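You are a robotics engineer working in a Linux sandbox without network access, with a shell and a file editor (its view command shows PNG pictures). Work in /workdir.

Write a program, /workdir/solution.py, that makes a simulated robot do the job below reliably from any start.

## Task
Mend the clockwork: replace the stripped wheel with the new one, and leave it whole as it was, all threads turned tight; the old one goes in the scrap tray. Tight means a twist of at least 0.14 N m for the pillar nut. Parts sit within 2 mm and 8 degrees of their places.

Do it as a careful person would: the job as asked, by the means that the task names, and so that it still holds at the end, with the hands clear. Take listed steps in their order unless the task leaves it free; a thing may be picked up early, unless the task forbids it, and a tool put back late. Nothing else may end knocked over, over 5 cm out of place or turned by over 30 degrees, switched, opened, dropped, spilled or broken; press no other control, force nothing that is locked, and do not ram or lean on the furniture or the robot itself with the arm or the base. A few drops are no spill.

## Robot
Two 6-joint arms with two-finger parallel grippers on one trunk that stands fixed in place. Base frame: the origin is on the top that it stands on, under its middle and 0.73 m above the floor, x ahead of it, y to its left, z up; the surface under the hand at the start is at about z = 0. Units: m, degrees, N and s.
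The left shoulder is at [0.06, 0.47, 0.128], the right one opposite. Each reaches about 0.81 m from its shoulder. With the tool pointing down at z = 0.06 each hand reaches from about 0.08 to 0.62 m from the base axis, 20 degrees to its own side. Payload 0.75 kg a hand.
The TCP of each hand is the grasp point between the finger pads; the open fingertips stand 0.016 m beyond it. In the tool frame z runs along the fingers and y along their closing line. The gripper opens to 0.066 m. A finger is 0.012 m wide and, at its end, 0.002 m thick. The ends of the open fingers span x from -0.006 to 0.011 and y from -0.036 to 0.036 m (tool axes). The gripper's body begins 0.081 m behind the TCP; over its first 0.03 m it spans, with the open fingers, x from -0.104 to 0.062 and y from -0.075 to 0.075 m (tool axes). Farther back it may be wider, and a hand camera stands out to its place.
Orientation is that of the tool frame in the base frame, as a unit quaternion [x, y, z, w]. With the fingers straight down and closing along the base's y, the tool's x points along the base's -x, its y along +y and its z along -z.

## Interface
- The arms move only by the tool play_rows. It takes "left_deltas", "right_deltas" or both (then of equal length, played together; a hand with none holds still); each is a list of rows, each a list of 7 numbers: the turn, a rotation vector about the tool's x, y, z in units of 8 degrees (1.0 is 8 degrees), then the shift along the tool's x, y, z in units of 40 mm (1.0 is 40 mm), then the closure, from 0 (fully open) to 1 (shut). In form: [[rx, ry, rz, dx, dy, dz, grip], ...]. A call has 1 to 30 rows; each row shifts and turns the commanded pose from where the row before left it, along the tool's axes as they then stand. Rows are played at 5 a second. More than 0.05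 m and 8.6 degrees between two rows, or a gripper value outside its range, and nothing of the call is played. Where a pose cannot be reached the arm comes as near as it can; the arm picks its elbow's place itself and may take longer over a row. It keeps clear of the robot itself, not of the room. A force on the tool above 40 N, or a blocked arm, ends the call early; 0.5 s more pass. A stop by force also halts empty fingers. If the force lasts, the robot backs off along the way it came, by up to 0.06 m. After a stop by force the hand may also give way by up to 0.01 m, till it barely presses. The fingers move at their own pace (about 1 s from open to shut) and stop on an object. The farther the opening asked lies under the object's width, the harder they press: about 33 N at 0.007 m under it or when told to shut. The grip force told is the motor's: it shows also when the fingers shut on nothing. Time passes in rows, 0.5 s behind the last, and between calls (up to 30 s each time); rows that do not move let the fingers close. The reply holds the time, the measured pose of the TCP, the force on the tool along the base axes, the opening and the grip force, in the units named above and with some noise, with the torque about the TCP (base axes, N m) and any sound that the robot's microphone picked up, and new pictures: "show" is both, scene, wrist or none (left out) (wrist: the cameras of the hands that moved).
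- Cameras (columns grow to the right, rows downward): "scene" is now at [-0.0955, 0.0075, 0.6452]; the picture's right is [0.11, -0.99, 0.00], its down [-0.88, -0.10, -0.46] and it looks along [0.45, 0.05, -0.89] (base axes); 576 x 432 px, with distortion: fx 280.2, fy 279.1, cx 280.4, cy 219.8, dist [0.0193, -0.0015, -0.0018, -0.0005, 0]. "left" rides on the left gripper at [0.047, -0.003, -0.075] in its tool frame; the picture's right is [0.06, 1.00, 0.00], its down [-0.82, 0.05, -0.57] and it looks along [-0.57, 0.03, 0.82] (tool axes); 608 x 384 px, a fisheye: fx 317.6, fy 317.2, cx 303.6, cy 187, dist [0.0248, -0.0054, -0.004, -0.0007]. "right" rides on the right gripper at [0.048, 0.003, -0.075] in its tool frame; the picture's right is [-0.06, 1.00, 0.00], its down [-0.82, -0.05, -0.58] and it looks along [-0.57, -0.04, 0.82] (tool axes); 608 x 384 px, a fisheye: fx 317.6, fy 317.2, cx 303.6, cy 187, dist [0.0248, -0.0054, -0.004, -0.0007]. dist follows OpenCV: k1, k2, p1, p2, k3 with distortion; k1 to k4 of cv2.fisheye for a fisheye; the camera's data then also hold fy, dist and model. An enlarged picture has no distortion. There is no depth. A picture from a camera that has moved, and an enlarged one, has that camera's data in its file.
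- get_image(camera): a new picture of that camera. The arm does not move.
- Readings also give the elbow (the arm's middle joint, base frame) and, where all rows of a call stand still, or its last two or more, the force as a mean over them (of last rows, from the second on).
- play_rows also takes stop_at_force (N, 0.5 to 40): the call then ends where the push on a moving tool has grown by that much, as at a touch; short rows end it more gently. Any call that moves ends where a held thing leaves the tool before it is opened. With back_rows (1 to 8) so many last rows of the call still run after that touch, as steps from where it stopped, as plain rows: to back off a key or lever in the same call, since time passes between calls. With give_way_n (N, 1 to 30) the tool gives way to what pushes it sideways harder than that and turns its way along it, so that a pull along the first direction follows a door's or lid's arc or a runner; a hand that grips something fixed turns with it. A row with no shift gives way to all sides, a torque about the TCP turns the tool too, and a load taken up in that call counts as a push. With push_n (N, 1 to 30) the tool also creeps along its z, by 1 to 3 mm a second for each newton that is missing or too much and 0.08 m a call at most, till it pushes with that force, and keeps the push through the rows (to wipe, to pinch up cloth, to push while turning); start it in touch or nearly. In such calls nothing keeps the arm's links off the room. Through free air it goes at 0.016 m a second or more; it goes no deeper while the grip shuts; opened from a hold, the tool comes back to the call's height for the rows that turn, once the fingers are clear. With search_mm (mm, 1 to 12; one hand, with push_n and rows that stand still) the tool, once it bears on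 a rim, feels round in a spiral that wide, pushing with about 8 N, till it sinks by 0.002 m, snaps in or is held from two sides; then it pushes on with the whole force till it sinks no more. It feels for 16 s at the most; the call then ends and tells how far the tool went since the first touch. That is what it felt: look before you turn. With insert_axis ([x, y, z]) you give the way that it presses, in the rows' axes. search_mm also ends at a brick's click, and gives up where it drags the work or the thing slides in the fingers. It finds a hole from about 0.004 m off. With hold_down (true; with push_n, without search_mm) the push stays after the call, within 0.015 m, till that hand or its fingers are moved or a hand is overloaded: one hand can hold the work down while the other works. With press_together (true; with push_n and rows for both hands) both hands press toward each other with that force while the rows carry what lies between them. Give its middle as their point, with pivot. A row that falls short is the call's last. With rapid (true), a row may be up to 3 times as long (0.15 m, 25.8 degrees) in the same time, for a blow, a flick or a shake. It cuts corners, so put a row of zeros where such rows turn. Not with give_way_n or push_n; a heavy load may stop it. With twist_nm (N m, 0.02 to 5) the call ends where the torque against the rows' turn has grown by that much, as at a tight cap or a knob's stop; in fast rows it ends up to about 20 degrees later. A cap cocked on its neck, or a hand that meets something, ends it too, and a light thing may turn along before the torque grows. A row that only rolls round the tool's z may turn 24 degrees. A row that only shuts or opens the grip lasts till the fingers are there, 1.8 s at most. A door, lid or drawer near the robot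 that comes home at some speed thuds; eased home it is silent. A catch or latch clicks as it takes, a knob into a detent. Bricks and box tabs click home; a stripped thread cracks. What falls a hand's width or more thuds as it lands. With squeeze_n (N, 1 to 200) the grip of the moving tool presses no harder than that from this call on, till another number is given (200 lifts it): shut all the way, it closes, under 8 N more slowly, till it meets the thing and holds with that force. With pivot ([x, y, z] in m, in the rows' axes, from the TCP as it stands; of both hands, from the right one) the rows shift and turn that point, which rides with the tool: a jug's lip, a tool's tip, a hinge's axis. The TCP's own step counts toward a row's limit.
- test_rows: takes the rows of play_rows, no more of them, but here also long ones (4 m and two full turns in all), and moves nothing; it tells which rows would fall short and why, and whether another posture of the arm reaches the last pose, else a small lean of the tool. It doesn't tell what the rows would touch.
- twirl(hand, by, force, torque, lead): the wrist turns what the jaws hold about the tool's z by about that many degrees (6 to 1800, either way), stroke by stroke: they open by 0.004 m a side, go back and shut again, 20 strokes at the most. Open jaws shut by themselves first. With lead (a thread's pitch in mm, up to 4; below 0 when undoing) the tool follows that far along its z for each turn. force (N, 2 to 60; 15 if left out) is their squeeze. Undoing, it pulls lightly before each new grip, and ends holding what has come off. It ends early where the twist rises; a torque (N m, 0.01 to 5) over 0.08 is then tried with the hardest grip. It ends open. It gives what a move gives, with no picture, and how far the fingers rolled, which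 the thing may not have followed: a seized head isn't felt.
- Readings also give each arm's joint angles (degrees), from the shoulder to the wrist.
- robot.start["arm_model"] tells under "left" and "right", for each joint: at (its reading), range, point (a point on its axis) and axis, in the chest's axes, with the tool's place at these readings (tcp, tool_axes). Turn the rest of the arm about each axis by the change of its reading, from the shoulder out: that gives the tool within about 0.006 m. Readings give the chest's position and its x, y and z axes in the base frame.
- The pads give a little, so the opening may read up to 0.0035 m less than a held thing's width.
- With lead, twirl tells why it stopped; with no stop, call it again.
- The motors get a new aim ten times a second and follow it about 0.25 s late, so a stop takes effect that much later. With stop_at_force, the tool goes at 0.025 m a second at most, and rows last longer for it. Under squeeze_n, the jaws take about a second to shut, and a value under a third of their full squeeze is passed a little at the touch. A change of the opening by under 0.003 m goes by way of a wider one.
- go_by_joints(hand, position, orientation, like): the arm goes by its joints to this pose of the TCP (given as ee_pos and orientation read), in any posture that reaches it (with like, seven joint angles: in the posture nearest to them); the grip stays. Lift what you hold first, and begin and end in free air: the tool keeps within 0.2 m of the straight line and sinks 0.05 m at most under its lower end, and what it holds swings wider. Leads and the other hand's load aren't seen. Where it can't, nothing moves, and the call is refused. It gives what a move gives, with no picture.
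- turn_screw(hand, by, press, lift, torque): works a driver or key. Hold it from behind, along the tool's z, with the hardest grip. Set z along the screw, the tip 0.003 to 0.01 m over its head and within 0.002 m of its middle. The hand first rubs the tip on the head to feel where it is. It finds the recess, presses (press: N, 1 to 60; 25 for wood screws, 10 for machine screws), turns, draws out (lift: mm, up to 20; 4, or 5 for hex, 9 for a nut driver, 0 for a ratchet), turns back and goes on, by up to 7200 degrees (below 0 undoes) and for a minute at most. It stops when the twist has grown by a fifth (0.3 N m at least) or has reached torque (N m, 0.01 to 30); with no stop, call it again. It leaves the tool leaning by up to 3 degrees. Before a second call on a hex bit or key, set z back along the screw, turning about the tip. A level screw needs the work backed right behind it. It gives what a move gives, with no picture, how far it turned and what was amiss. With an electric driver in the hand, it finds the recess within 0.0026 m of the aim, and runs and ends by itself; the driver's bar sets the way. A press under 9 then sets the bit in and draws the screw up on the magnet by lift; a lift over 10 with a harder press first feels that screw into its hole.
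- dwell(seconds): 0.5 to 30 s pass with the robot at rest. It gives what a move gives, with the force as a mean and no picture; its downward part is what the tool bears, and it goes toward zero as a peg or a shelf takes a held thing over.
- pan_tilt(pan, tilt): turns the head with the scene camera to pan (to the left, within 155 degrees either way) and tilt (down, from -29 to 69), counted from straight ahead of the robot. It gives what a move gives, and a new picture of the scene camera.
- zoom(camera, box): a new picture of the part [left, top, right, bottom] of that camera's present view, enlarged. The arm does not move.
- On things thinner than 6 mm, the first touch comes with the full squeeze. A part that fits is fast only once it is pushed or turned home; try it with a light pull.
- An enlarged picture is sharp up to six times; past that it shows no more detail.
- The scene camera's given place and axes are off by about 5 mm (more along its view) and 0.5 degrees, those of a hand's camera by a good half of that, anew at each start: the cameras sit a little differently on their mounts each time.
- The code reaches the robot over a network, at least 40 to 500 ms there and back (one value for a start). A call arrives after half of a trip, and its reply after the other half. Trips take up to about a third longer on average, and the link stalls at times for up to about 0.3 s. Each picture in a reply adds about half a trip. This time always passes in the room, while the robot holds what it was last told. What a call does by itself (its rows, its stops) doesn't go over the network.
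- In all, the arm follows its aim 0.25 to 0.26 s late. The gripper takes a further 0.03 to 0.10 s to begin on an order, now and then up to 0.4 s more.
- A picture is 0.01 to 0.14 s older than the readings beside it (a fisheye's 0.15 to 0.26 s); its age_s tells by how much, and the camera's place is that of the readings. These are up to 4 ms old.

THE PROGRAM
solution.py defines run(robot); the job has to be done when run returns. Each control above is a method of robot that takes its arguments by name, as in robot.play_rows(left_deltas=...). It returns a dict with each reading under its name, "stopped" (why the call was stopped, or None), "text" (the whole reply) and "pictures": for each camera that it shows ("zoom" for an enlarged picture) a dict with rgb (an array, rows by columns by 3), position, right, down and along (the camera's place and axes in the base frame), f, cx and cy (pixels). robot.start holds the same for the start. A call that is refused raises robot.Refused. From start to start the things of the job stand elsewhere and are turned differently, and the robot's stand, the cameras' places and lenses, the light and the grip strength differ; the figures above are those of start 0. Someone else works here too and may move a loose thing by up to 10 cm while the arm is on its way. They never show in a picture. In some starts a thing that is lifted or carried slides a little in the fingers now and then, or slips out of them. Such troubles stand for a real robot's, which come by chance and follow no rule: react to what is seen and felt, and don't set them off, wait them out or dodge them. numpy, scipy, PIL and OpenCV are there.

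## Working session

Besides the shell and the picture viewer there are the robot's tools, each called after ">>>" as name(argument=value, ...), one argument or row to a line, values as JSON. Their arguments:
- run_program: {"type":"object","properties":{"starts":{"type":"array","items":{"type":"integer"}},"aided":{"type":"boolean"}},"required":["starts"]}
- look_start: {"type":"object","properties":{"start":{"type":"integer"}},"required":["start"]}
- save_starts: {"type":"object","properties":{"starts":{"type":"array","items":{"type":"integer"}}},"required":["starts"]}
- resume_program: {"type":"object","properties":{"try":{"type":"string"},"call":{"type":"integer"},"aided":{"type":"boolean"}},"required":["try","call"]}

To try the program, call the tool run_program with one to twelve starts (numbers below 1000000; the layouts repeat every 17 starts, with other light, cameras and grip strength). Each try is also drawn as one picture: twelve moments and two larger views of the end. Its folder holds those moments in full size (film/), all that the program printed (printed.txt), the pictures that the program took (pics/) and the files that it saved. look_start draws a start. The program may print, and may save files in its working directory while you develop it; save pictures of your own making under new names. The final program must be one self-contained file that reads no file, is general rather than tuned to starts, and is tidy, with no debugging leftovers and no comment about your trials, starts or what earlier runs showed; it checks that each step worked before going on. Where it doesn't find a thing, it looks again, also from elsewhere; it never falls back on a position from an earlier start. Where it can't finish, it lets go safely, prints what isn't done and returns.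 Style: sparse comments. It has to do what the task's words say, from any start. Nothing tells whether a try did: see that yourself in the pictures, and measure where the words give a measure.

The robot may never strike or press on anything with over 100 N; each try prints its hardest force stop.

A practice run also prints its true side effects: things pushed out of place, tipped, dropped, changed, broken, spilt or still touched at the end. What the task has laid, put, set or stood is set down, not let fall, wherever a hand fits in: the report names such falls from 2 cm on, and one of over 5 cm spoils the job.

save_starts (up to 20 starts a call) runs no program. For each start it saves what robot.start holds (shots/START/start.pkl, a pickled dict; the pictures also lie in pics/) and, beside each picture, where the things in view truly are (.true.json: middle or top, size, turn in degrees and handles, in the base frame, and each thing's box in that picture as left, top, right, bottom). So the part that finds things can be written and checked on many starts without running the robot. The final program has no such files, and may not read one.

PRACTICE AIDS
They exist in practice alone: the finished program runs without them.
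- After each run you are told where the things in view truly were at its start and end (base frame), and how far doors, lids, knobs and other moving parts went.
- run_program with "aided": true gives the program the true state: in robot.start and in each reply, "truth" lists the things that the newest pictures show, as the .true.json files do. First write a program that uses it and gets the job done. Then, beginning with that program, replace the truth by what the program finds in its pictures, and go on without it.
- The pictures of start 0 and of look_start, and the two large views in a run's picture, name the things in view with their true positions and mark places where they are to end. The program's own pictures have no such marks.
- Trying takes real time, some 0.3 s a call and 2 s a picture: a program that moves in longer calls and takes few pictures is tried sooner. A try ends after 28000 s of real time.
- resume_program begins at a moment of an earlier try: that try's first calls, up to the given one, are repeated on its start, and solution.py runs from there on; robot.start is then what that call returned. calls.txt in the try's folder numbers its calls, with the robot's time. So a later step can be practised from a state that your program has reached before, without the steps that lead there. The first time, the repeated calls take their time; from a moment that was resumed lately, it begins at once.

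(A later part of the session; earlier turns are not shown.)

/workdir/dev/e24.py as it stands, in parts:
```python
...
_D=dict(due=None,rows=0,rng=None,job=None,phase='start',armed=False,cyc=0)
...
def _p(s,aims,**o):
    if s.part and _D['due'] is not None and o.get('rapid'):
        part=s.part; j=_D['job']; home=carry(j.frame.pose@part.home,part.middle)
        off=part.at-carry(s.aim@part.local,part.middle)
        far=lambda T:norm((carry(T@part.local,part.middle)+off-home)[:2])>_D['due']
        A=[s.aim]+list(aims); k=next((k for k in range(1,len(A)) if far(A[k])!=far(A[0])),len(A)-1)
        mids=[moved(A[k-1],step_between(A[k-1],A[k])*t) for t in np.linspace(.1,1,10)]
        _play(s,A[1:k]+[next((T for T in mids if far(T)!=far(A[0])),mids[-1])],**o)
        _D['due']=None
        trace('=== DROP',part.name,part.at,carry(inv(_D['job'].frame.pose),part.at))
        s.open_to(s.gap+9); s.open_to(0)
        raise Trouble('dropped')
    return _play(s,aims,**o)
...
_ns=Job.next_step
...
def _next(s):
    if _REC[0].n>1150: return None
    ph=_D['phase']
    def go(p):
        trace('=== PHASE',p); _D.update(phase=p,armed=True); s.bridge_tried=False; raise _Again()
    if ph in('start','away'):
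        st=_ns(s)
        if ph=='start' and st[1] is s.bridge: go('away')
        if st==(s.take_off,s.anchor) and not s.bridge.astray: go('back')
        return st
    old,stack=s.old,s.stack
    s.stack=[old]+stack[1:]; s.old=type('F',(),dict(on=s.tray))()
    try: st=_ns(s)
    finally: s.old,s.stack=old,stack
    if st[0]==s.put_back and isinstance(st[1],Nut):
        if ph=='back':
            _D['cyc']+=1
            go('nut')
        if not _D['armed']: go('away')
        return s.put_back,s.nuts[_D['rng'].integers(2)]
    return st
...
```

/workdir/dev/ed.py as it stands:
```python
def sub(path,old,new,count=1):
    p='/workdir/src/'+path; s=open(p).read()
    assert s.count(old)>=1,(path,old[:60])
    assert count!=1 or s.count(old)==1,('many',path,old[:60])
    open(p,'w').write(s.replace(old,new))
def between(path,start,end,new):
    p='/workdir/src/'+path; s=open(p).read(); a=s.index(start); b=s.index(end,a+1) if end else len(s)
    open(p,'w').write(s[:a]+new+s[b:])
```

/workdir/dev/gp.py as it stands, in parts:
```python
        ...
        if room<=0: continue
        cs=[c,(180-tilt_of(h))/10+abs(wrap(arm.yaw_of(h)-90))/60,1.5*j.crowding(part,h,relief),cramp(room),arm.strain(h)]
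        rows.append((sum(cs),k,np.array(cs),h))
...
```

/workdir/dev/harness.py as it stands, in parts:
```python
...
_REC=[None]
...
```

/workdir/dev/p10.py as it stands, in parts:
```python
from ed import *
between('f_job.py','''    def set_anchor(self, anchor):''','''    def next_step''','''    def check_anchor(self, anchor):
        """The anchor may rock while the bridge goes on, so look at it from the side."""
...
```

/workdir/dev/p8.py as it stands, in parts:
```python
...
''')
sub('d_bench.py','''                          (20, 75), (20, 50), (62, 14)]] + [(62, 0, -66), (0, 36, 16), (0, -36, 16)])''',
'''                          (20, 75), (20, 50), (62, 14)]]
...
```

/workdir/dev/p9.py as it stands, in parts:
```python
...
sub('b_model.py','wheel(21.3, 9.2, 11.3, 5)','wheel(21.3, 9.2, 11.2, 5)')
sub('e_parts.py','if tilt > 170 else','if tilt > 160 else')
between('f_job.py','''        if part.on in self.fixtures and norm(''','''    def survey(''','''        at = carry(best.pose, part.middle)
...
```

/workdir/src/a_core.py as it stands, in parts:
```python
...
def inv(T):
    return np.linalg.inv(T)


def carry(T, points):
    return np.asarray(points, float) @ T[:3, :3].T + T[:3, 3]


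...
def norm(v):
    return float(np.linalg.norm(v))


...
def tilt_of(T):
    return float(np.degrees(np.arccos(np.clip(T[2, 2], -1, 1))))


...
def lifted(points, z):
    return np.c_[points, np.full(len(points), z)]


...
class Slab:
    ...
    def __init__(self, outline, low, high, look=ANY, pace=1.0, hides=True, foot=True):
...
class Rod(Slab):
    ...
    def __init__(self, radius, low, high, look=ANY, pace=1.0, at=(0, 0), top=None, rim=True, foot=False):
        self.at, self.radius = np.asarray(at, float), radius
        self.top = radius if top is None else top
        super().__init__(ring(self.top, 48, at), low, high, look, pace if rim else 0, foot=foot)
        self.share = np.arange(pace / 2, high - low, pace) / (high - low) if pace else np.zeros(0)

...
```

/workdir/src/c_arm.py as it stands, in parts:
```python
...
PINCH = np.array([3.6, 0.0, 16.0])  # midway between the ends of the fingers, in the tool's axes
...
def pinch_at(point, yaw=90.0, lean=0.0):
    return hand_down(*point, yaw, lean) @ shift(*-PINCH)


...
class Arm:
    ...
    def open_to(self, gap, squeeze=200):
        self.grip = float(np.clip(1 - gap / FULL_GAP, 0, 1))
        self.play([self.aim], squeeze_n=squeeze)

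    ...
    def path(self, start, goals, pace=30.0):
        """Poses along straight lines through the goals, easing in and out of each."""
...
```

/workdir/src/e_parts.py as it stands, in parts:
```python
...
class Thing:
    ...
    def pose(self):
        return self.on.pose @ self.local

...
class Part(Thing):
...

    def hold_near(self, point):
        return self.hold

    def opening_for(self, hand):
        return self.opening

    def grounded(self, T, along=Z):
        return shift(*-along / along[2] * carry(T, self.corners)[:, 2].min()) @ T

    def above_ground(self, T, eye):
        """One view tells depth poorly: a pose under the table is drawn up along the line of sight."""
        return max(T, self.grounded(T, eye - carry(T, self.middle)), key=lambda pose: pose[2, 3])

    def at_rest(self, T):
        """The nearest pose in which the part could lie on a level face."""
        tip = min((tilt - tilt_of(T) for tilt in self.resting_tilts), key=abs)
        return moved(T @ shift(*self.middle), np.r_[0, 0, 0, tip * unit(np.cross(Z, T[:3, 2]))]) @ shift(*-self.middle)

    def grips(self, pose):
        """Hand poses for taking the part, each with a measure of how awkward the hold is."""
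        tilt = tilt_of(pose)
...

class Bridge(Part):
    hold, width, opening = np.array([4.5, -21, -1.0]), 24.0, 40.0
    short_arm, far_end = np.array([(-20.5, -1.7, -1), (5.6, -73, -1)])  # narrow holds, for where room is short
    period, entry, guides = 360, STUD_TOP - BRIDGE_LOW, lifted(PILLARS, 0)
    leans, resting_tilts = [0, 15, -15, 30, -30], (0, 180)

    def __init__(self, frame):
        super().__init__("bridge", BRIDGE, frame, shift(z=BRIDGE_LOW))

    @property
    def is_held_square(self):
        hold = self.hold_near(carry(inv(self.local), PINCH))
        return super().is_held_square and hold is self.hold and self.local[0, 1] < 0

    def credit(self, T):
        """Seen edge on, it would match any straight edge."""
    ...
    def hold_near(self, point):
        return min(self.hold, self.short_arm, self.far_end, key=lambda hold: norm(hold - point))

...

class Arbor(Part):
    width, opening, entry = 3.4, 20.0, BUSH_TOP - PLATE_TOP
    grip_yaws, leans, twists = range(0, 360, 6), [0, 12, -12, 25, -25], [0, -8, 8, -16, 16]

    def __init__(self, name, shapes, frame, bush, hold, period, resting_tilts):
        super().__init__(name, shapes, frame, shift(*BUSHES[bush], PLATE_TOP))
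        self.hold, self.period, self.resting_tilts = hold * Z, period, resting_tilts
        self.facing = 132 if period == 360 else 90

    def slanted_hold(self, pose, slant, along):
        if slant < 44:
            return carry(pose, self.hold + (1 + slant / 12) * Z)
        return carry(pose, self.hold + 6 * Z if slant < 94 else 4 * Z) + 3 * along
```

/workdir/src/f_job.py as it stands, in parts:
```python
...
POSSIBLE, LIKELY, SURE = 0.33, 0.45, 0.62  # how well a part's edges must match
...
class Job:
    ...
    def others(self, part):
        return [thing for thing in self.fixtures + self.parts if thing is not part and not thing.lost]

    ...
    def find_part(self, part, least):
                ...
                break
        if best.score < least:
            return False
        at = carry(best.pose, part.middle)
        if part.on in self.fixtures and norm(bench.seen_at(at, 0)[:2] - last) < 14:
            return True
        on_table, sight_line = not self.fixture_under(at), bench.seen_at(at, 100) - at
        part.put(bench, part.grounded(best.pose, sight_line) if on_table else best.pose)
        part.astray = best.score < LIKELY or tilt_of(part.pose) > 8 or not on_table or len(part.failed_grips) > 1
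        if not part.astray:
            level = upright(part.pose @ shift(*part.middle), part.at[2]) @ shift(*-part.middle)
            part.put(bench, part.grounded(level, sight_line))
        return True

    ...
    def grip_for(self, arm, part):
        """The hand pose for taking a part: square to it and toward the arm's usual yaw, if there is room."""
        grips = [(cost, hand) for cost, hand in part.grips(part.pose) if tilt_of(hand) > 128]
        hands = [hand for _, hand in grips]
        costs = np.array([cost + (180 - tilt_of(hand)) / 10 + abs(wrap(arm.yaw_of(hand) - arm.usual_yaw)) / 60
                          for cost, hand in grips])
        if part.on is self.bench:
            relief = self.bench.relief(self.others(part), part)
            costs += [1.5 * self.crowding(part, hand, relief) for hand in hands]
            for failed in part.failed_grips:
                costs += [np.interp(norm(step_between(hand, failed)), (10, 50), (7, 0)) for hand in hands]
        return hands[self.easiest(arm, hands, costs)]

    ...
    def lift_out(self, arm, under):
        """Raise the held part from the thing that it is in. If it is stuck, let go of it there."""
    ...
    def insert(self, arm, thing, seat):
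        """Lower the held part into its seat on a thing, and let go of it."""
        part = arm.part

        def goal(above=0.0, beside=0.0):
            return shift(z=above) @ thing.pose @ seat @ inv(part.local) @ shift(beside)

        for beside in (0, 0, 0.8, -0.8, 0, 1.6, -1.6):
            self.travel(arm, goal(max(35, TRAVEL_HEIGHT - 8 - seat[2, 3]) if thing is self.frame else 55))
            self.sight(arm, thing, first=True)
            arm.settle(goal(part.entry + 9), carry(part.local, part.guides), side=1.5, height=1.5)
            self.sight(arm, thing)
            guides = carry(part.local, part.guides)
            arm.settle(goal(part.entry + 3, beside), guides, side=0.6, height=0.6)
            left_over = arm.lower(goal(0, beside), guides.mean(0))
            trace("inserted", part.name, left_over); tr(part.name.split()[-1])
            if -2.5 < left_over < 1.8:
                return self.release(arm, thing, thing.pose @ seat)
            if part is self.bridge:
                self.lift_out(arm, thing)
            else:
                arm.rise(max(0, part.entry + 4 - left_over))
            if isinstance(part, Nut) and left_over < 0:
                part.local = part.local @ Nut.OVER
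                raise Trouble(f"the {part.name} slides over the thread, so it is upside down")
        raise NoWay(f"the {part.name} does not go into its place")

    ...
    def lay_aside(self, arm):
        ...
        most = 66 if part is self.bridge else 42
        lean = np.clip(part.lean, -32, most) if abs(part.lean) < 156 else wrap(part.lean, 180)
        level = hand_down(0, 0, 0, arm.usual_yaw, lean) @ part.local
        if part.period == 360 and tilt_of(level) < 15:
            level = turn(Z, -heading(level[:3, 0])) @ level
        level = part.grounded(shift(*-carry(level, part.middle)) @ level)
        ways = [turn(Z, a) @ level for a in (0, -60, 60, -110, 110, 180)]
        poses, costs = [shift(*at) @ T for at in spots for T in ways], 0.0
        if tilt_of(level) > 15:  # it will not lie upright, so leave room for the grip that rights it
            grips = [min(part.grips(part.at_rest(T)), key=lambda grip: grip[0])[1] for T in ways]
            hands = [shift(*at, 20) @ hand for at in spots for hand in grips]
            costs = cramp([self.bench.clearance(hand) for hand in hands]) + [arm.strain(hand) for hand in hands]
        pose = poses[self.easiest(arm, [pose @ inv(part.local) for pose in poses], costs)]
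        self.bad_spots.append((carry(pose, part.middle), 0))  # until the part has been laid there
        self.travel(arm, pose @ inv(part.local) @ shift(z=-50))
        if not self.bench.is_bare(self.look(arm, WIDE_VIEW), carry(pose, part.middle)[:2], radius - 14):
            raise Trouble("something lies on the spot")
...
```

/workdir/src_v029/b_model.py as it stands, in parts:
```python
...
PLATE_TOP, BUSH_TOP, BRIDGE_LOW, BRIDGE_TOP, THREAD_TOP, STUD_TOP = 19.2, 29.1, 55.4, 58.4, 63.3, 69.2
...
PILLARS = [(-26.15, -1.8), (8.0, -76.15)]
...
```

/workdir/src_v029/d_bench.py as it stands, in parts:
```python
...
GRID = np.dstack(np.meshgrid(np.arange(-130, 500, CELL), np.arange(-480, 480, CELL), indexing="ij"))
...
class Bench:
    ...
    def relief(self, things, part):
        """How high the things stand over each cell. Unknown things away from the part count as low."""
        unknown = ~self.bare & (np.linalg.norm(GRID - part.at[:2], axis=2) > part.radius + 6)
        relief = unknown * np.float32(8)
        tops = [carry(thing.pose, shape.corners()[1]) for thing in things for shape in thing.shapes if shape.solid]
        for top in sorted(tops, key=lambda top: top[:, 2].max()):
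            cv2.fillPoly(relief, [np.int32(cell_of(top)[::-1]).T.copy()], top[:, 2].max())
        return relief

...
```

View /workdir/pics/a.png

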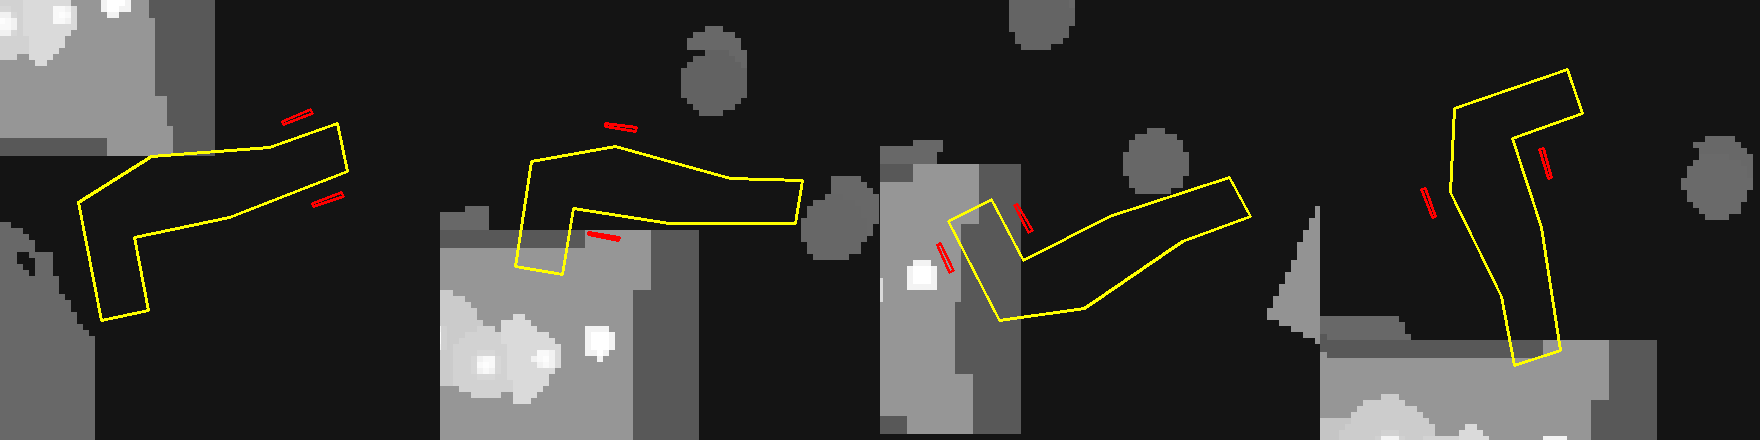

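```bash
cd /workdir/dev; cat > /tmp/e.py <<'E'
import sys; sys.path.insert(0,'/workdir/dev')
from ed import *
between('e_parts.py','class Bridge(Part):','    def __init__(self, frame):','''class Bridge(Part):
    hold, width, opening = np.array([4.5, -21, -1.0]), 24.0, 40.0
    # Narrower holds for where room is short, each with the yaw of the hand. The first is on the short arm.
    spare_holds = [((-20.5, -1.7, -1), 0), ((-27.5, -1.7, -1), 0), ((3.4, -53, -1), 91), ((5.6, -73, -1), 99)]
    period, entry, guides = 360, STUD_TOP - BRIDGE_LOW, lifted(PILLARS, 0)
    leans, resting_tilts = [0, 15, -15, 30, -30], (0, 180)

''')
between('e_parts.py','''    def hold_near(self, point):
        return min(''','class Arbor','''    def hold_near(self, point):
        return min(self.hold, *(at for at, _ in self.spare_holds), key=lambda hold: norm(hold - point))

    def opening_for(self, hand):
        if self.hold_near(carry(inv(self.pose) @ hand, PINCH)) is not self.hold:
            return 29.0
        return 35.0 if self.astray else self.opening

    def grips(self, pose):
        over = tilt_of(pose) > 90
        holds = [(0, self.hold, 90), (7, self.hold, -90)]
        holds += [(8, at, yaw + half) for at, yaw in self.spare_holds for half in (0, 180)]
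        options = [(cost + abs(lean) / 6, pose @ pinch_at(at + 5 * Z * over, yaw, lean + 180 * over))
                   for cost, at, yaw in holds for lean in self.leans]
        if tilt_of(pose) > 170:  # held like this, it can be stood on its edge and tipped over
            options.append((-25, pose @ pinch_at(self.spare_holds[0][0] + 5 * Z, 0, 145)))
        return options


''')
sub('f_job.py','costs += [1.5 * self.crowding','costs += [2.5 * self.crowding')
E
python3 /tmp/e.py; ./mk.sh e20;  python3 gp.py 29:78:325 29:73:272 29:73:824 29:80:811 29:80:336 29:80:291 29:73:404 2>/dev/null | awk '/^29/{c=0} c++<5'; grep -n "def carry" -A4 ../src/a_core.py; W=170 ./tr.sh 29 73 436 560 "TRUE\|lower\|glide\|settle\| fix " | head -50
```

```text
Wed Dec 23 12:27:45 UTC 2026
29:78:325 at [ 61.85 -94.42   4.57] 0.6136160113299747 true [0.056, -0.096, 0.004] 6 frame [126.29  16.34   0.  ]
  hold 6 lean 0 sum 8.3 [8.   0.27 0.   0.   0.  ] yaw-bearing 14
  hold 8 lean 0 sum 8.4 [8.   0.41 0.   0.   0.  ] yaw-bearing 24
  hold 9 lean 0 sum 12.8 [8.   2.72 0.   2.07 0.  ] yaw-bearing -155
  hold 7 lean 0 sum 12.9 [8.   2.85 0.   2.09 0.  ] yaw-bearing -164
29:73:272 at [ 224.53 -131.83   12.47] 26.729705473945014 true [0.22, -0.131, 0.013] 27 frame [175.68 -35.35   0.  ]
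  hold 0 lean 0 sum 15.0 [ 0.    2.82 12.13  0.06  0.  ] yaw-bearing 18
  hold 5 lean -30 sum 16.1 [13.    1.68  1.38  0.    0.  ] yaw-bearing 102
  hold 4 lean 30 sum 16.5 [13.    1.98  1.56  0.    0.  ] yaw-bearing -76
  hold 6 lean 0 sum 18.1 [8.   2.8  7.33 0.   0.  ] yaw-bearing 21
29:73:824 at [ 202.35 -171.24   10.84] 157.8184914191735 true [0.198, -0.17, 0.012] 157 frame [175.83 -35.99   0.  ]
  hold 0 lean 0 sum 22.9 [0.   4.77 8.44 9.74 0.  ] yaw-bearing -131
  hold 6 lean 0 sum 23.8 [8.   4.79 7.07 3.99 0.  ] yaw-bearing -127
  hold 7 lean 0 sum 24.0 [8.   2.65 7.1  6.25 0.  ] yaw-bearing 51
  hold 5 lean 30 sum 25.6 [13.    2.74  9.87  0.    0.  ] yaw-bearing 139
29:80:811 at [259.17  -9.67  11.63] 166.96650483171155 true [0.256, -0.006, 0.012] 167 frame [174.48  61.58   0.  ]
  hold 0 lean 0 sum 3.1 [0.   3.11 0.   0.   0.  ] yaw-bearing 132
  hold 1 lean 0 sum 9.5 [7.   2.49 0.   0.   0.  ] yaw-bearing -46
  hold 7 lean 0 sum 10.5 [8.   2.51 0.   0.   0.  ] yaw-bearing -50
  hold 9 lean 0 sum 10.6 [8.   2.64 0.   0.   0.  ] yaw-bearing -60
29:80:336 at [ 290.53 -230.88    2.01] 179.39006517579043 true [0.288, -0.226, 0.002] 180 frame [174.64  61.47   0.  ]
  hold 10 lean 0 sum -0.0 [-25.     6.49  10.2    8.28   0.  ] yaw-bearing -128
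  hold 0 lean 0 sum 6.4 [0.   1.56 4.8  0.   0.  ] yaw-bearing 134
  hold 5 lean 0 sum 10.9 [8.   0.06 2.86 0.   0.  ] yaw-bearing 50
  hold 3 lean 0 sum 11.0 [8.   0.06 2.92 0.   0.  ] yaw-bearing 49
29:80:291 at [ 249.45 -159.52    1.85] 179.56902771105365 true [0.247, -0.155, 0.002] 180 frame [174.64  61.47   0.  ]
  hold 9 lean 0 sum 14.2 [8.   0.53 5.68 0.   0.  ] yaw-bearing 0
  hold 0 lean 0 sum 14.7 [0.   2.71 7.62 4.33 0.  ] yaw-bearing -171
  hold 7 lean 0 sum 14.9 [8.   0.4  6.46 0.   0.  ] yaw-bearing 8
  hold 5 lean 0 sum 17.0 [8.   1.21 7.78 0.   0.  ] yaw-bearing 102
29:73:404 at [ 344.89 -297.87    1.5 ] 0.0 true [0.34, -0.296, 0.002] 0 frame [175.68 -35.35   0.  ]
  hold 0 lean 0 sum 14.5 [0.   1.82 8.49 4.16 0.  ] yaw-bearing 165
  hold 2 lean 0 sum 16.8 [8.   0.32 8.49 0.   0.  ] yaw-bearing 78
  hold 4 lean 0 sum 16.8 [8.   0.32 8.49 0.   0.  ] yaw-bearing 79
  hold 6 lean 0 sum 18.3 [8.   1.84 8.49 0.   0.  ] yaw-bearing 167
34:def carry(T, points):
35-    return np.asarray(points, float) @ T[:3, :3].T + T[:3, 3]
36-
37-
38-def unit(v):
[436] true [237. -123. 4.] 7
[436] hunt bridge [209.3 -108.41 40. ] 0.72 [242.97 -124.41 0.47] 4.38 2.67
[436] === STEP 13 check_train bridge
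[439] see anchor 0.76 [-0.01 -0.07 -0.13 -0.68 0.05 0.25] [178.46 -93.47 19.07] 0.69 0.11
[439] off [-0.01 -0.07 -0.13] 0.69 0.25
[442] see escape wheel 0.58 [-0.18 -0.02 0.05 -0.15 0.59 0.46] [176.1 -74.37 19.25] 0.61 0.32
[442] off [-0.18 -0.02 0.05] 0.61 0.46
[445] see fourth wheel 0.68 [-0.05 -0.09 0.04 -0.02 0.2 0.25] [184.97 -56.36 19.24] 0.20 0.10
[445] off [-0.05 -0.09 0.04] 0.20 0.25
[448] see stripped wheel 0.66 [-0.03 -0.04 0.16 0.2 -0.02 -0.07] [175.65 -35.19 19.36] 0.20 -0.21
[448] off [-0.03 -0.04 0.16] 0.20 -0.07
[448] === STEP 14 put_back bridge
[449] easiest 0 [253.3 -102.05 15. ] 94.19 0.00 11.80
[452] see bridge 0.73 [-2.18 0.7 0.64 0.41 0.33 -0.04] [245.37 -84.33 0.64] 0.53 4.15
[455] see bridge 0.63 [-0.43 -0.15 -0.51 0.12 0.22 0.01] [244.94 -84.48 0.13] 0.76 4.16
[462] closed bridge 24.00
[467] held bridge 0.18 [0.65 0.12 -0.07 0.02 -0.2 -0.87] 0.75 [1.28 -0.57 7.3 -0.05 17.76 0.71] 24.00
[468] easiest 0 [179.8 -59.5 71.91] 90.70 17.01 47.69
[470] held bridge 0.32 [-0.31 -0.26 -0.5 -0.01 0.64 0.48] 0.58 [0.73 -0.06 1.32 0.41 4.13 0.04] 24.00
[474] held bridge 0.61 [-0.02 0. 0.02 0.12 -0.05 -0.05] 0.61 [-0.07 -0.01 0.09 0.25 -0.11 -0.1 ] 24.00
[489] inserted bridge 2.36
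[491] held bridge 0.31 [0.06 0.15 -0.42 -0.01 0.14 -0.66] 0.56 [0.88 0.21 1.7 -0.05 5.12 -0.67] 24.00
[491] slid [5.81 12.89] 6.11 26.21 0.02
[493] held bridge 0.63 [0.01 -0. -0.02 -0.06 0.03 0.05] 0.63 [0.02 0. -0.03 -0.11 0.04 0.08] 24.00
[493] slid [11.07 11.22] 5.00 26.24 0.38
[495] held bridge 0.62 [-0.03 0.01 0.02 -0.05 -0.04 0.01] 0.62 [-0.03 0.01 0.02 -0.1 -0.04 0.03] 24.00
[495] slid [14. 14.19] 6.68 26.20 0.28
[497] held bridge 0.61 [0.04 0. -0.08 -0.03 0.04 0.03] 0.61 [0.02 -0. -0.04 -0.04 0.02 0.04] 24.00
[497] slid [18.86 19.32] 6.41 26.24 0.14
[499] held bridge 0.64 [-0.01 0.02 0.05 -0.03 0. -0.03] 0.64 [-0.02 0.02 0.06 -0.05 -0.01 -0.03] 24.00
[502] held bridge 0.64 [-0.02 -0. 0.02 -0.04 -0.04 0.01] 0.64 [-0.03 -0. 0.02 -0.07 -0.04 0.02] 24.00
[518] inserted bridge 2.01
[520] held bridge 0.35 [0.36 0.23 -0.14 0.04 0.13 -0.76] 0.61 [1.12 0.18 1.82 -0.43 5.95 -0.22] 24.30
[520] slid [5.05 12.39] 6.09 32.16 0.05
[522] held bridge 0.63 [0.09 0.04 -0.1 -0.17 0.12 0.1 ] 0.63 [0.07 0.05 -0.08 -0.28 0.11 0.16] 24.30
[522] slid [10.94 11.59] 5.00 32.28 0.12
[524] held bridge 0.64 [-0.01 0. 0.05 -0.11 0.01 0.05] 0.64 [0. 0.01 0.03 -0.17 0.02 0.09] 24.30
[524] slid [15.69 15.16] 5.13 32.29 0.14
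[526] held bridge 0.62 [-0.07 0.04 0.12 0.03 -0.04 -0.11] 0.62 [-0.1 0.04 0.17 0.05 -0.07 -0.13] 24.30
[526] slid [18.71 19.12] 6.15 32.25 -0.09
[528] held bridge 0.63 [-0.1 -0.01 0.16 0.02 -0.09 -0.05] 0.63 [-0.12 -0.01 0.19 0.04 -0.11 -0.06] 24.30
[530] held bridge 0.62 [0.07 0.01 -0.11 -0.02 0.08 0.03] 0.62 [0.04 0.01 -0.06 -0.02 0.05 0.03] 24.30
[544] inserted bridge 1.61
[549] see bridge 0.51 [0.04 0.05 -0.44 -5.14 0.88 -0.2 ] [175.71 -35.3 54.96] 5.21 -0.39
[549] heights [-0.46 1.29 3.04 4.71 0.11 6.26]
[549] TROUBLE the bridge does not sit in its place
[554] oblong frame 0.64 [175.28 -35.31 0.01] -0.09 0.06
[555] oblong block 0.90 [181.71 -313.26 1.85] 155.66 0.26
[556] oblong scrap tray 0.68 [57.96 262.9 -10.35] -144.15 1.45
[556] === STEP 15 take_off bridge
```

```bash
cd /workdir/dev; cat > /tmp/e.py <<'E'
import sys; sys.path.insert(0,'/workdir/dev')
from ed import *
sub('d_bench.py','relief = unknown * np.float32(8)','relief = np.float32(np.where(unknown, 8, -3))')
sub('e_parts.py','return super().is_held_square and hold is self.hold','return abs(self.lean) < 11 and hold is self.hold')
sub('f_job.py','''                self.lift_out(arm, thing)
            else:''','''                self.lift_out(arm, thing)
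                if not part.is_held_square:
                    break
            else:''')
sub('f_job.py','''        if tilt_of(level) > 15:  # it will not lie upright, so leave room for the grip that rights it''','''        if not part.is_held_square:  # leave room for the grip that comes next''')
sub('f_job.py','''        part.astray = best.score < LIKELY or tilt_of(part.pose) > 8 or not on_table or len(part.failed_grips) > 1
''','''        around = bench.relief(self.others(part), part)[np.linalg.norm(GRID - at[:2], axis=2) < part.radius]
        part.astray = (best.score < LIKELY or tilt_of(part.pose) > 8 or not on_table
                       or len(part.failed_grips) > 1 or part.astray and around.max() > 0)
''')
E
python3 /tmp/e.py; sed -i 's/1\.5\*j.crowding/2.5*j.crowding/' gp.py; ./mk.sh e20;  python3 gp.py 29:78:325 29:73:272 29:73:824 29:80:336 29:73:404 2>/dev/null | awk '/^29/{c=0} c++<4'
python3 - <<'E'
s=open('e24.py').read()
s=s.replace("s.open_to(s.gap+9); s.open_to(0)\n","s.open_to(s.gap+9); s.open_to(0); s.aim,s.adrift=s.read,True\n")
s=s.replace("1150","950")
s=s.replace("""    ph=_D['phase']
""","""    ph=_D['phase']
    if s.frame.pose[1,3]>45:
        if _REC[0].n>800: return None
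        if s.bridge.on is s.right and s.bridge.is_held_square and not s.bridge_tried: return s.put_back,s.bridge
        if s.bridge.seated: s.bridge_tried=False
        st=_ns(s)
        if st==(s.take_off,s.anchor): s.bridge_tried=False; return s.put_back,s.bridge
        return st
""")
open('e25.py','w').write(s)
E
./mk.sh e25; python3 replay.py 28:68 205 2>&1 | tail -5; tail -3 /tmp/rp/trace.txt
```

```text
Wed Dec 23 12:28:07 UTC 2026
29:78:325 at [ 61.85 -94.42   4.57] 0.6136160113299747 true [0.056, -0.096, 0.004] 6 frame [126.29  16.34   0.  ]
  hold 6 lean 0 sum 8.3 [8.   0.27 0.   0.   0.  ] yaw-bearing 14
  hold 8 lean 0 sum 8.4 [8.   0.41 0.   0.   0.  ] yaw-bearing 24
  hold 9 lean 0 sum 12.8 [8.   2.72 0.   2.07 0.  ] yaw-bearing -155
29:73:272 at [ 224.53 -131.83   12.47] 26.729705473945014 true [0.22, -0.131, 0.013] 27 frame [175.68 -35.35   0.  ]
  hold 6 lean 0 sum 12.7 [8.   2.8  1.86 0.   0.  ] yaw-bearing 21
  hold 8 lean 0 sum 14.2 [8.   2.7  3.55 0.   0.  ] yaw-bearing 31
  hold 7 lean 0 sum 15.2 [8.   5.55 0.   1.64 0.  ] yaw-bearing -158
29:73:824 at [ 202.35 -171.24   10.84] 157.8184914191735 true [0.198, -0.17, 0.012] 157 frame [175.83 -35.99   0.  ]
  hold 0 lean 0 sum 16.6 [0.   4.77 2.12 9.74 0.  ] yaw-bearing -131
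  hold 6 lean 0 sum 16.8 [8.   4.79 0.   3.99 0.  ] yaw-bearing -127
  hold 7 lean 0 sum 16.9 [8.   2.65 0.   6.25 0.  ] yaw-bearing 51
29:80:336 at [ 290.53 -230.88    2.01] 179.39006517579043 true [0.288, -0.226, 0.002] 180 frame [174.64  61.47   0.  ]
  hold 10 lean 0 sum -8.8 [-25.     6.49   1.43   8.28   0.  ] yaw-bearing -128
  hold 0 lean 0 sum 1.6 [0.   1.56 0.   0.   0.  ] yaw-bearing 134
  hold 3 lean 0 sum 8.1 [8.   0.06 0.   0.   0.  ] yaw-bearing 49
29:73:404 at [ 344.89 -297.87    1.5 ] 0.0 true [0.34, -0.296, 0.002] 0 frame [175.68 -35.35   0.  ]
  hold 0 lean 0 sum 6.0 [0.   1.82 0.   4.16 0.  ] yaw-bearing 165
  hold 2 lean 0 sum 8.3 [8.   0.32 0.   0.   0.  ] yaw-bearing 78
  hold 4 lean 0 sum 8.3 [8.   0.32 0.   0.   0.  ] yaw-bearing 79
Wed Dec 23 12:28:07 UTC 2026
[201] held bridge 0.52 [-0.22 -0.15  0.16 -0.03  0.23 -0.27] 0.52 [-0.24 -0.17  0.2  -0.04  0.21 -0.25] 24.10
[201] fix 0.65 [ 0.45  0.05  0.01 -0.04  0.27  0.21]
[201] slid [5.57 6.37] 5.77 -0.43 0.06 [-0.11  0.37  0.44  0.63]
```

```bash
cd /workdir/dev; sed -i 's|options = \[(cost + abs(lean) / 6, pose @ pinch_at(at|options = [(cost + abs(lean) / 3, pose @ pinch_at(at|' ../src/e_parts.py; grep -n "abs(lean) / 3" ../src/e_parts.py; cat >> e25.py <<'E'
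_take=Job.take
def take(s,part):
    if part.on is not s.right: _take(s,part)
Job.take=take
E
./mk.sh e25; python3 replay.py 28:68 230 2>&1 | tail -5; tail -3 /tmp/rp/trace.txt
```

```text
144:        options = [(cost + abs(lean) / 3, pose @ pinch_at(at + 5 * Z * over, yaw, lean + 180 * over))
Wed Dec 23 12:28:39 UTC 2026
Giving up: the right arm cannot get out of the way
While clearing away: the right arm cannot get out of the way
Not done: the new wheel is not fitted; the bridge is not fitted; the near nut is not fitted; the far nut is not fitted; the stripped wheel is not in the scrap tray
[244]    TRUE arbor block [ 184. -324.    9.] [ 0. 18.] -68.00 0
[244]    TRUE scrap tray [112. 300.  11.] [ 0. 22.] -78.00 0
[246]    glide [170.7  -54.26 104.34] 90.81 [ -5.18 -59.29  44.8   -3.72  15.88  20.66] [-1. -1.  1. -1.  1.  1.]
```

>>> run_program(
  starts=[75,73,78,77],
  aided=true,
)

```text
start 75: the program ran to its end; ended at 1103 s after 842 calls; force stops 0; side effects: none; picture: runs/030_start75/film.png
truly, at the start (base frame, m): new wheel middle [0.167, -0.152, 0.021], turned -49.0 degrees; fourth wheel middle [0.18, 0.044, 0.04], turned -90.0 degrees; escape wheel middle [0.172, 0.026, 0.04], turned -90.0 degrees; blue anchor middle [0.173, 0.011, 0.04], turned -90.0 degrees; train bridge middle [0.163, 0.026, 0.057], turned -90.0 degrees; pillar nut middle [0.145, 0.063, 0.063], turned -90.0 degrees; pillar nut middle [0.179, -0.011, 0.063], turned -90.0 degrees; stripped wheel middle [0.171, 0.065, 0.04], turned -90.0 degrees; scrap tray top [0.076, 0.292, 0.004], turned -98.0 degrees; brass frame middle [0.171, 0.065, 0.043], turned -90.0 degrees; leaflet middle [0.335, 0.347, 0.133], turned -88.0 degrees; scrap tray middle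 [0.076, 0.292, 0.011], turned -98.0 degrees; bridge rest middle [0.055, 0.163, 0.007], turned -121.0 degrees; arbor block middle [0.031, -0.171, 0.009], turned -85.0 degrees
truly, at the end (base frame, m): new wheel middle [0.167, -0.152, 0.021], turned -49.0 degrees; fourth wheel middle [0.18, 0.044, 0.04], turned -90.0 degrees; escape wheel middle [0.172, 0.026, 0.04], turned -90.0 degrees; blue anchor middle [0.173, 0.011, 0.04], turned -89.0 degrees; train bridge middle [0.304, -0.104, 0.002], turned -91.0 degrees; pillar nut middle [0.265, -0.031, 0.005], turned -66.0 degrees; pillar nut middle [0.224, -0.081, 0.005], turned -24.0 degrees; stripped wheel middle [0.171, 0.065, 0.04], turned -90.0 degrees; scrap tray top [0.076, 0.292, 0.004], turned -98.0 degrees; scrap tray middle [0.076, 0.292, 0.011], turned -98.0 degrees; leaflet middle [0.335, 0.347, 0.133], turned -88.0 degrees; bridge rest middle [0.055, 0.163, 0.007], turned -121.0 degrees; arbor block middle [0.031, -0.171, 0.009], turned -85.0 degrees; brass frame middle [0.171, 0.065, 0.043], turned -90.0 degrees
Not done: the new wheel is not fitted; the bridge is not fitted; the near nut is not fitted; the far nut is not fitted; the stripped wheel is not in the scrap tray

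start 73: the program ran to its end; ended at 1692 s after 1000 calls; force stops 0; side effects: none; picture: runs/030_start73/film.png
truly, at the start (base frame, m): new wheel middle [0.052, -0.176, 0.021], turned 77.0 degrees; fourth wheel middle [0.18, -0.056, 0.04], turned -90.0 degrees; escape wheel middle [0.172, -0.074, 0.04], turned -90.0 degrees; blue anchor middle [0.173, -0.089, 0.04], turned -90.0 degrees; train bridge middle [0.163, -0.074, 0.057], turned -90.0 degrees; pillar nut middle [0.145, -0.037, 0.063], turned -90.0 degrees; pillar nut middle [0.179, -0.111, 0.063], turned -90.0 degrees; stripped wheel middle [0.171, -0.035, 0.04], turned -90.0 degrees; scrap tray top [0.05, 0.258, 0.004], turned -54.0 degrees; arbor block middle [0.179, -0.313, 0.009], turned -114.0 degrees; brass frame middle [0.171, -0.035, 0.043], turned -90.0 degrees; leaflet middle [0.311, 0.332, 0.133], turned -89.0 degrees; bridge rest middle [0.078, 0.099, 0.007], turned -72.0 degrees; scrap tray middle [0.05, 0.258, 0.011], turned -54.0 degrees
truly, at the end (base frame, m): new wheel middle [0.052, -0.176, 0.021], turned 77.0 degrees; fourth wheel middle [0.18, -0.056, 0.04], turned -87.0 degrees; blue anchor middle [0.173, -0.089, 0.04], turned -90.0 degrees; train bridge middle [0.163, -0.074, 0.057], turned -90.0 degrees; pillar nut middle [0.201, -0.088, 0.024], turned -110.0 degrees; pillar nut middle [0.217, -0.188, 0.005], turned 38.0 degrees; stripped wheel middle [0.171, -0.035, 0.04], turned -91.0 degrees; scrap tray top [0.048, 0.262, 0.004], turned -55.0 degrees; leaflet middle [0.311, 0.332, 0.133], turned -89.0 degrees; arbor block middle [0.179, -0.313, 0.009], turned -114.0 degrees; scrap tray middle [0.048, 0.262, 0.011], turned -55.0 degrees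; bridge rest middle [0.078, 0.099, 0.007], turned -72.0 degrees; brass frame middle [0.171, -0.035, 0.043], turned -90.0 degrees
Not done: the new wheel is not fitted; the near nut is not fitted; the far nut is not fitted; the stripped wheel is not in the scrap tray

start 78: the program ran to its end; ended at 1383 s after 998 calls; force stops 0; side effects: none; picture: runs/030_start78/film.png
truly, at the start (base frame, m): new wheel middle [0.275, -0.15, 0.021], turned -88.0 degrees; fourth wheel middle [0.13, -0.006, 0.04], turned -90.0 degrees; escape wheel middle [0.122, -0.024, 0.04], turned -90.0 degrees; blue anchor middle [0.123, -0.039, 0.04], turned -90.0 degrees; train bridge middle [0.113, -0.024, 0.057], turned -90.0 degrees; pillar nut middle [0.095, 0.013, 0.063], turned -90.0 degrees; pillar nut middle [0.129, -0.061, 0.063], turned -90.0 degrees; stripped wheel middle [0.121, 0.015, 0.04], turned -90.0 degrees; scrap tray top [0.011, 0.215, 0.004], turned -65.0 degrees; leaflet middle [0.294, 0.234, 0.133], turned -88.0 degrees; brass frame middle [0.121, 0.015, 0.043], turned -90.0 degrees; bridge rest middle [0.126, 0.199, 0.007], turned -109.0 degrees; arbor block middle [-0.034, -0.247, 0.009], turned -88.0 degrees; scrap tray middle [0.011, 0.215, 0.011], turned -65.0 degrees
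truly, at the end (base frame, m): new wheel middle [0.12, 0.015, 0.04], turned -90.0 degrees; fourth wheel middle [0.13, -0.006, 0.04], turned -76.0 degrees; escape wheel middle [0.121, -0.024, 0.04], turned -90.0 degrees; blue anchor middle [-0.011, -0.195, 0.029], turned -91.0 degrees; train bridge middle [0.124, -0.212, 0.002], turned -91.0 degrees; pillar nut middle [0.214, -0.101, 0.005], turned 6.0 degrees; pillar nut middle [0.153, -0.117, 0.005], turned -10.0 degrees; stripped wheel middle [0.009, 0.214, 0.025], turned -82.0 degrees; scrap tray top [0.011, 0.215, 0.004], turned -65.0 degrees; leaflet middle [0.294, 0.234, 0.133], turned -88.0 degrees; bridge rest middle [0.126, 0.199, 0.007], turned -109.0 degrees; scrap tray middle [0.011, 0.215, 0.011], turned -65.0 degrees; arbor block middle [-0.033, -0.248, 0.009], turned -88.0 degrees; brass frame middle [0.121, 0.015, 0.043], turned -90.0 degrees
Not done: the anchor is not fitted; the bridge is not fitted; the near nut is not fitted; the far nut is not fitted

start 77: the program ran to its end; ended at 1452 s after 971 calls; force stops 0; side effects: none; picture: runs/030_start77/film.png
truly, at the start (base frame, m): new wheel middle [0.009, -0.192, 0.021], turned -163.0 degrees; fourth wheel middle [0.18, -0.056, 0.04], turned -90.0 degrees; escape wheel middle [0.172, -0.074, 0.04], turned -90.0 degrees; blue anchor middle [0.173, -0.089, 0.04], turned -90.0 degrees; train bridge middle [0.163, -0.074, 0.057], turned -90.0 degrees; pillar nut middle [0.145, -0.037, 0.063], turned -90.0 degrees; pillar nut middle [0.179, -0.111, 0.063], turned -90.0 degrees; stripped wheel middle [0.171, -0.035, 0.04], turned -90.0 degrees; scrap tray top [0.13, 0.324, 0.004], turned -100.0 degrees; brass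 frame middle [0.171, -0.035, 0.043], turned -90.0 degrees; arbor block middle [0.258, -0.307, 0.009], turned -102.0 degrees; bridge rest middle [0.071, 0.118, 0.007], turned -61.0 degrees; leaflet middle [0.336, 0.347, 0.133], turned -87.0 degrees; scrap tray middle [0.13, 0.324, 0.011], turned -100.0 degrees
truly, at the end (base frame, m): new wheel middle [0.009, -0.192, 0.021], turned -163.0 degrees; fourth wheel middle [0.235, -0.302, 0.029], turned -90.0 degrees; escape wheel middle [0.292, -0.266, 0.029], turned -91.0 degrees; blue anchor middle [0.244, -0.251, 0.029], turned -91.0 degrees; train bridge middle [0.15, -0.227, 0.002], turned -89.0 degrees; pillar nut middle [0.279, -0.196, 0.005], turned 39.0 degrees; pillar nut middle [0.221, -0.183, 0.005], turned -83.0 degrees; stripped wheel middle [0.13, 0.305, 0.021], turned -90.0 degrees; scrap tray top [0.131, 0.324, 0.004], turned -100.0 degrees; leaflet middle [0.336, 0.347, 0.133], turned -87.0 degrees; scrap tray middle [0.131, 0.324, 0.011], turned -100.0 degrees; arbor block middle [0.258, -0.307, 0.009], turned -102.0 degrees; bridge rest middle [0.071, 0.118, 0.007], turned -61.0 degrees; brass frame middle [0.171, -0.035, 0.043], turned -90.0 degrees
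Not done: the new wheel is not fitted; the fourth wheel is not fitted; the escape wheel is not fitted; the anchor is not fitted; the bridge is not fitted; the near nut is not fitted; the far nut is not fitted; the stripped wheel is not in the scrap tray
```

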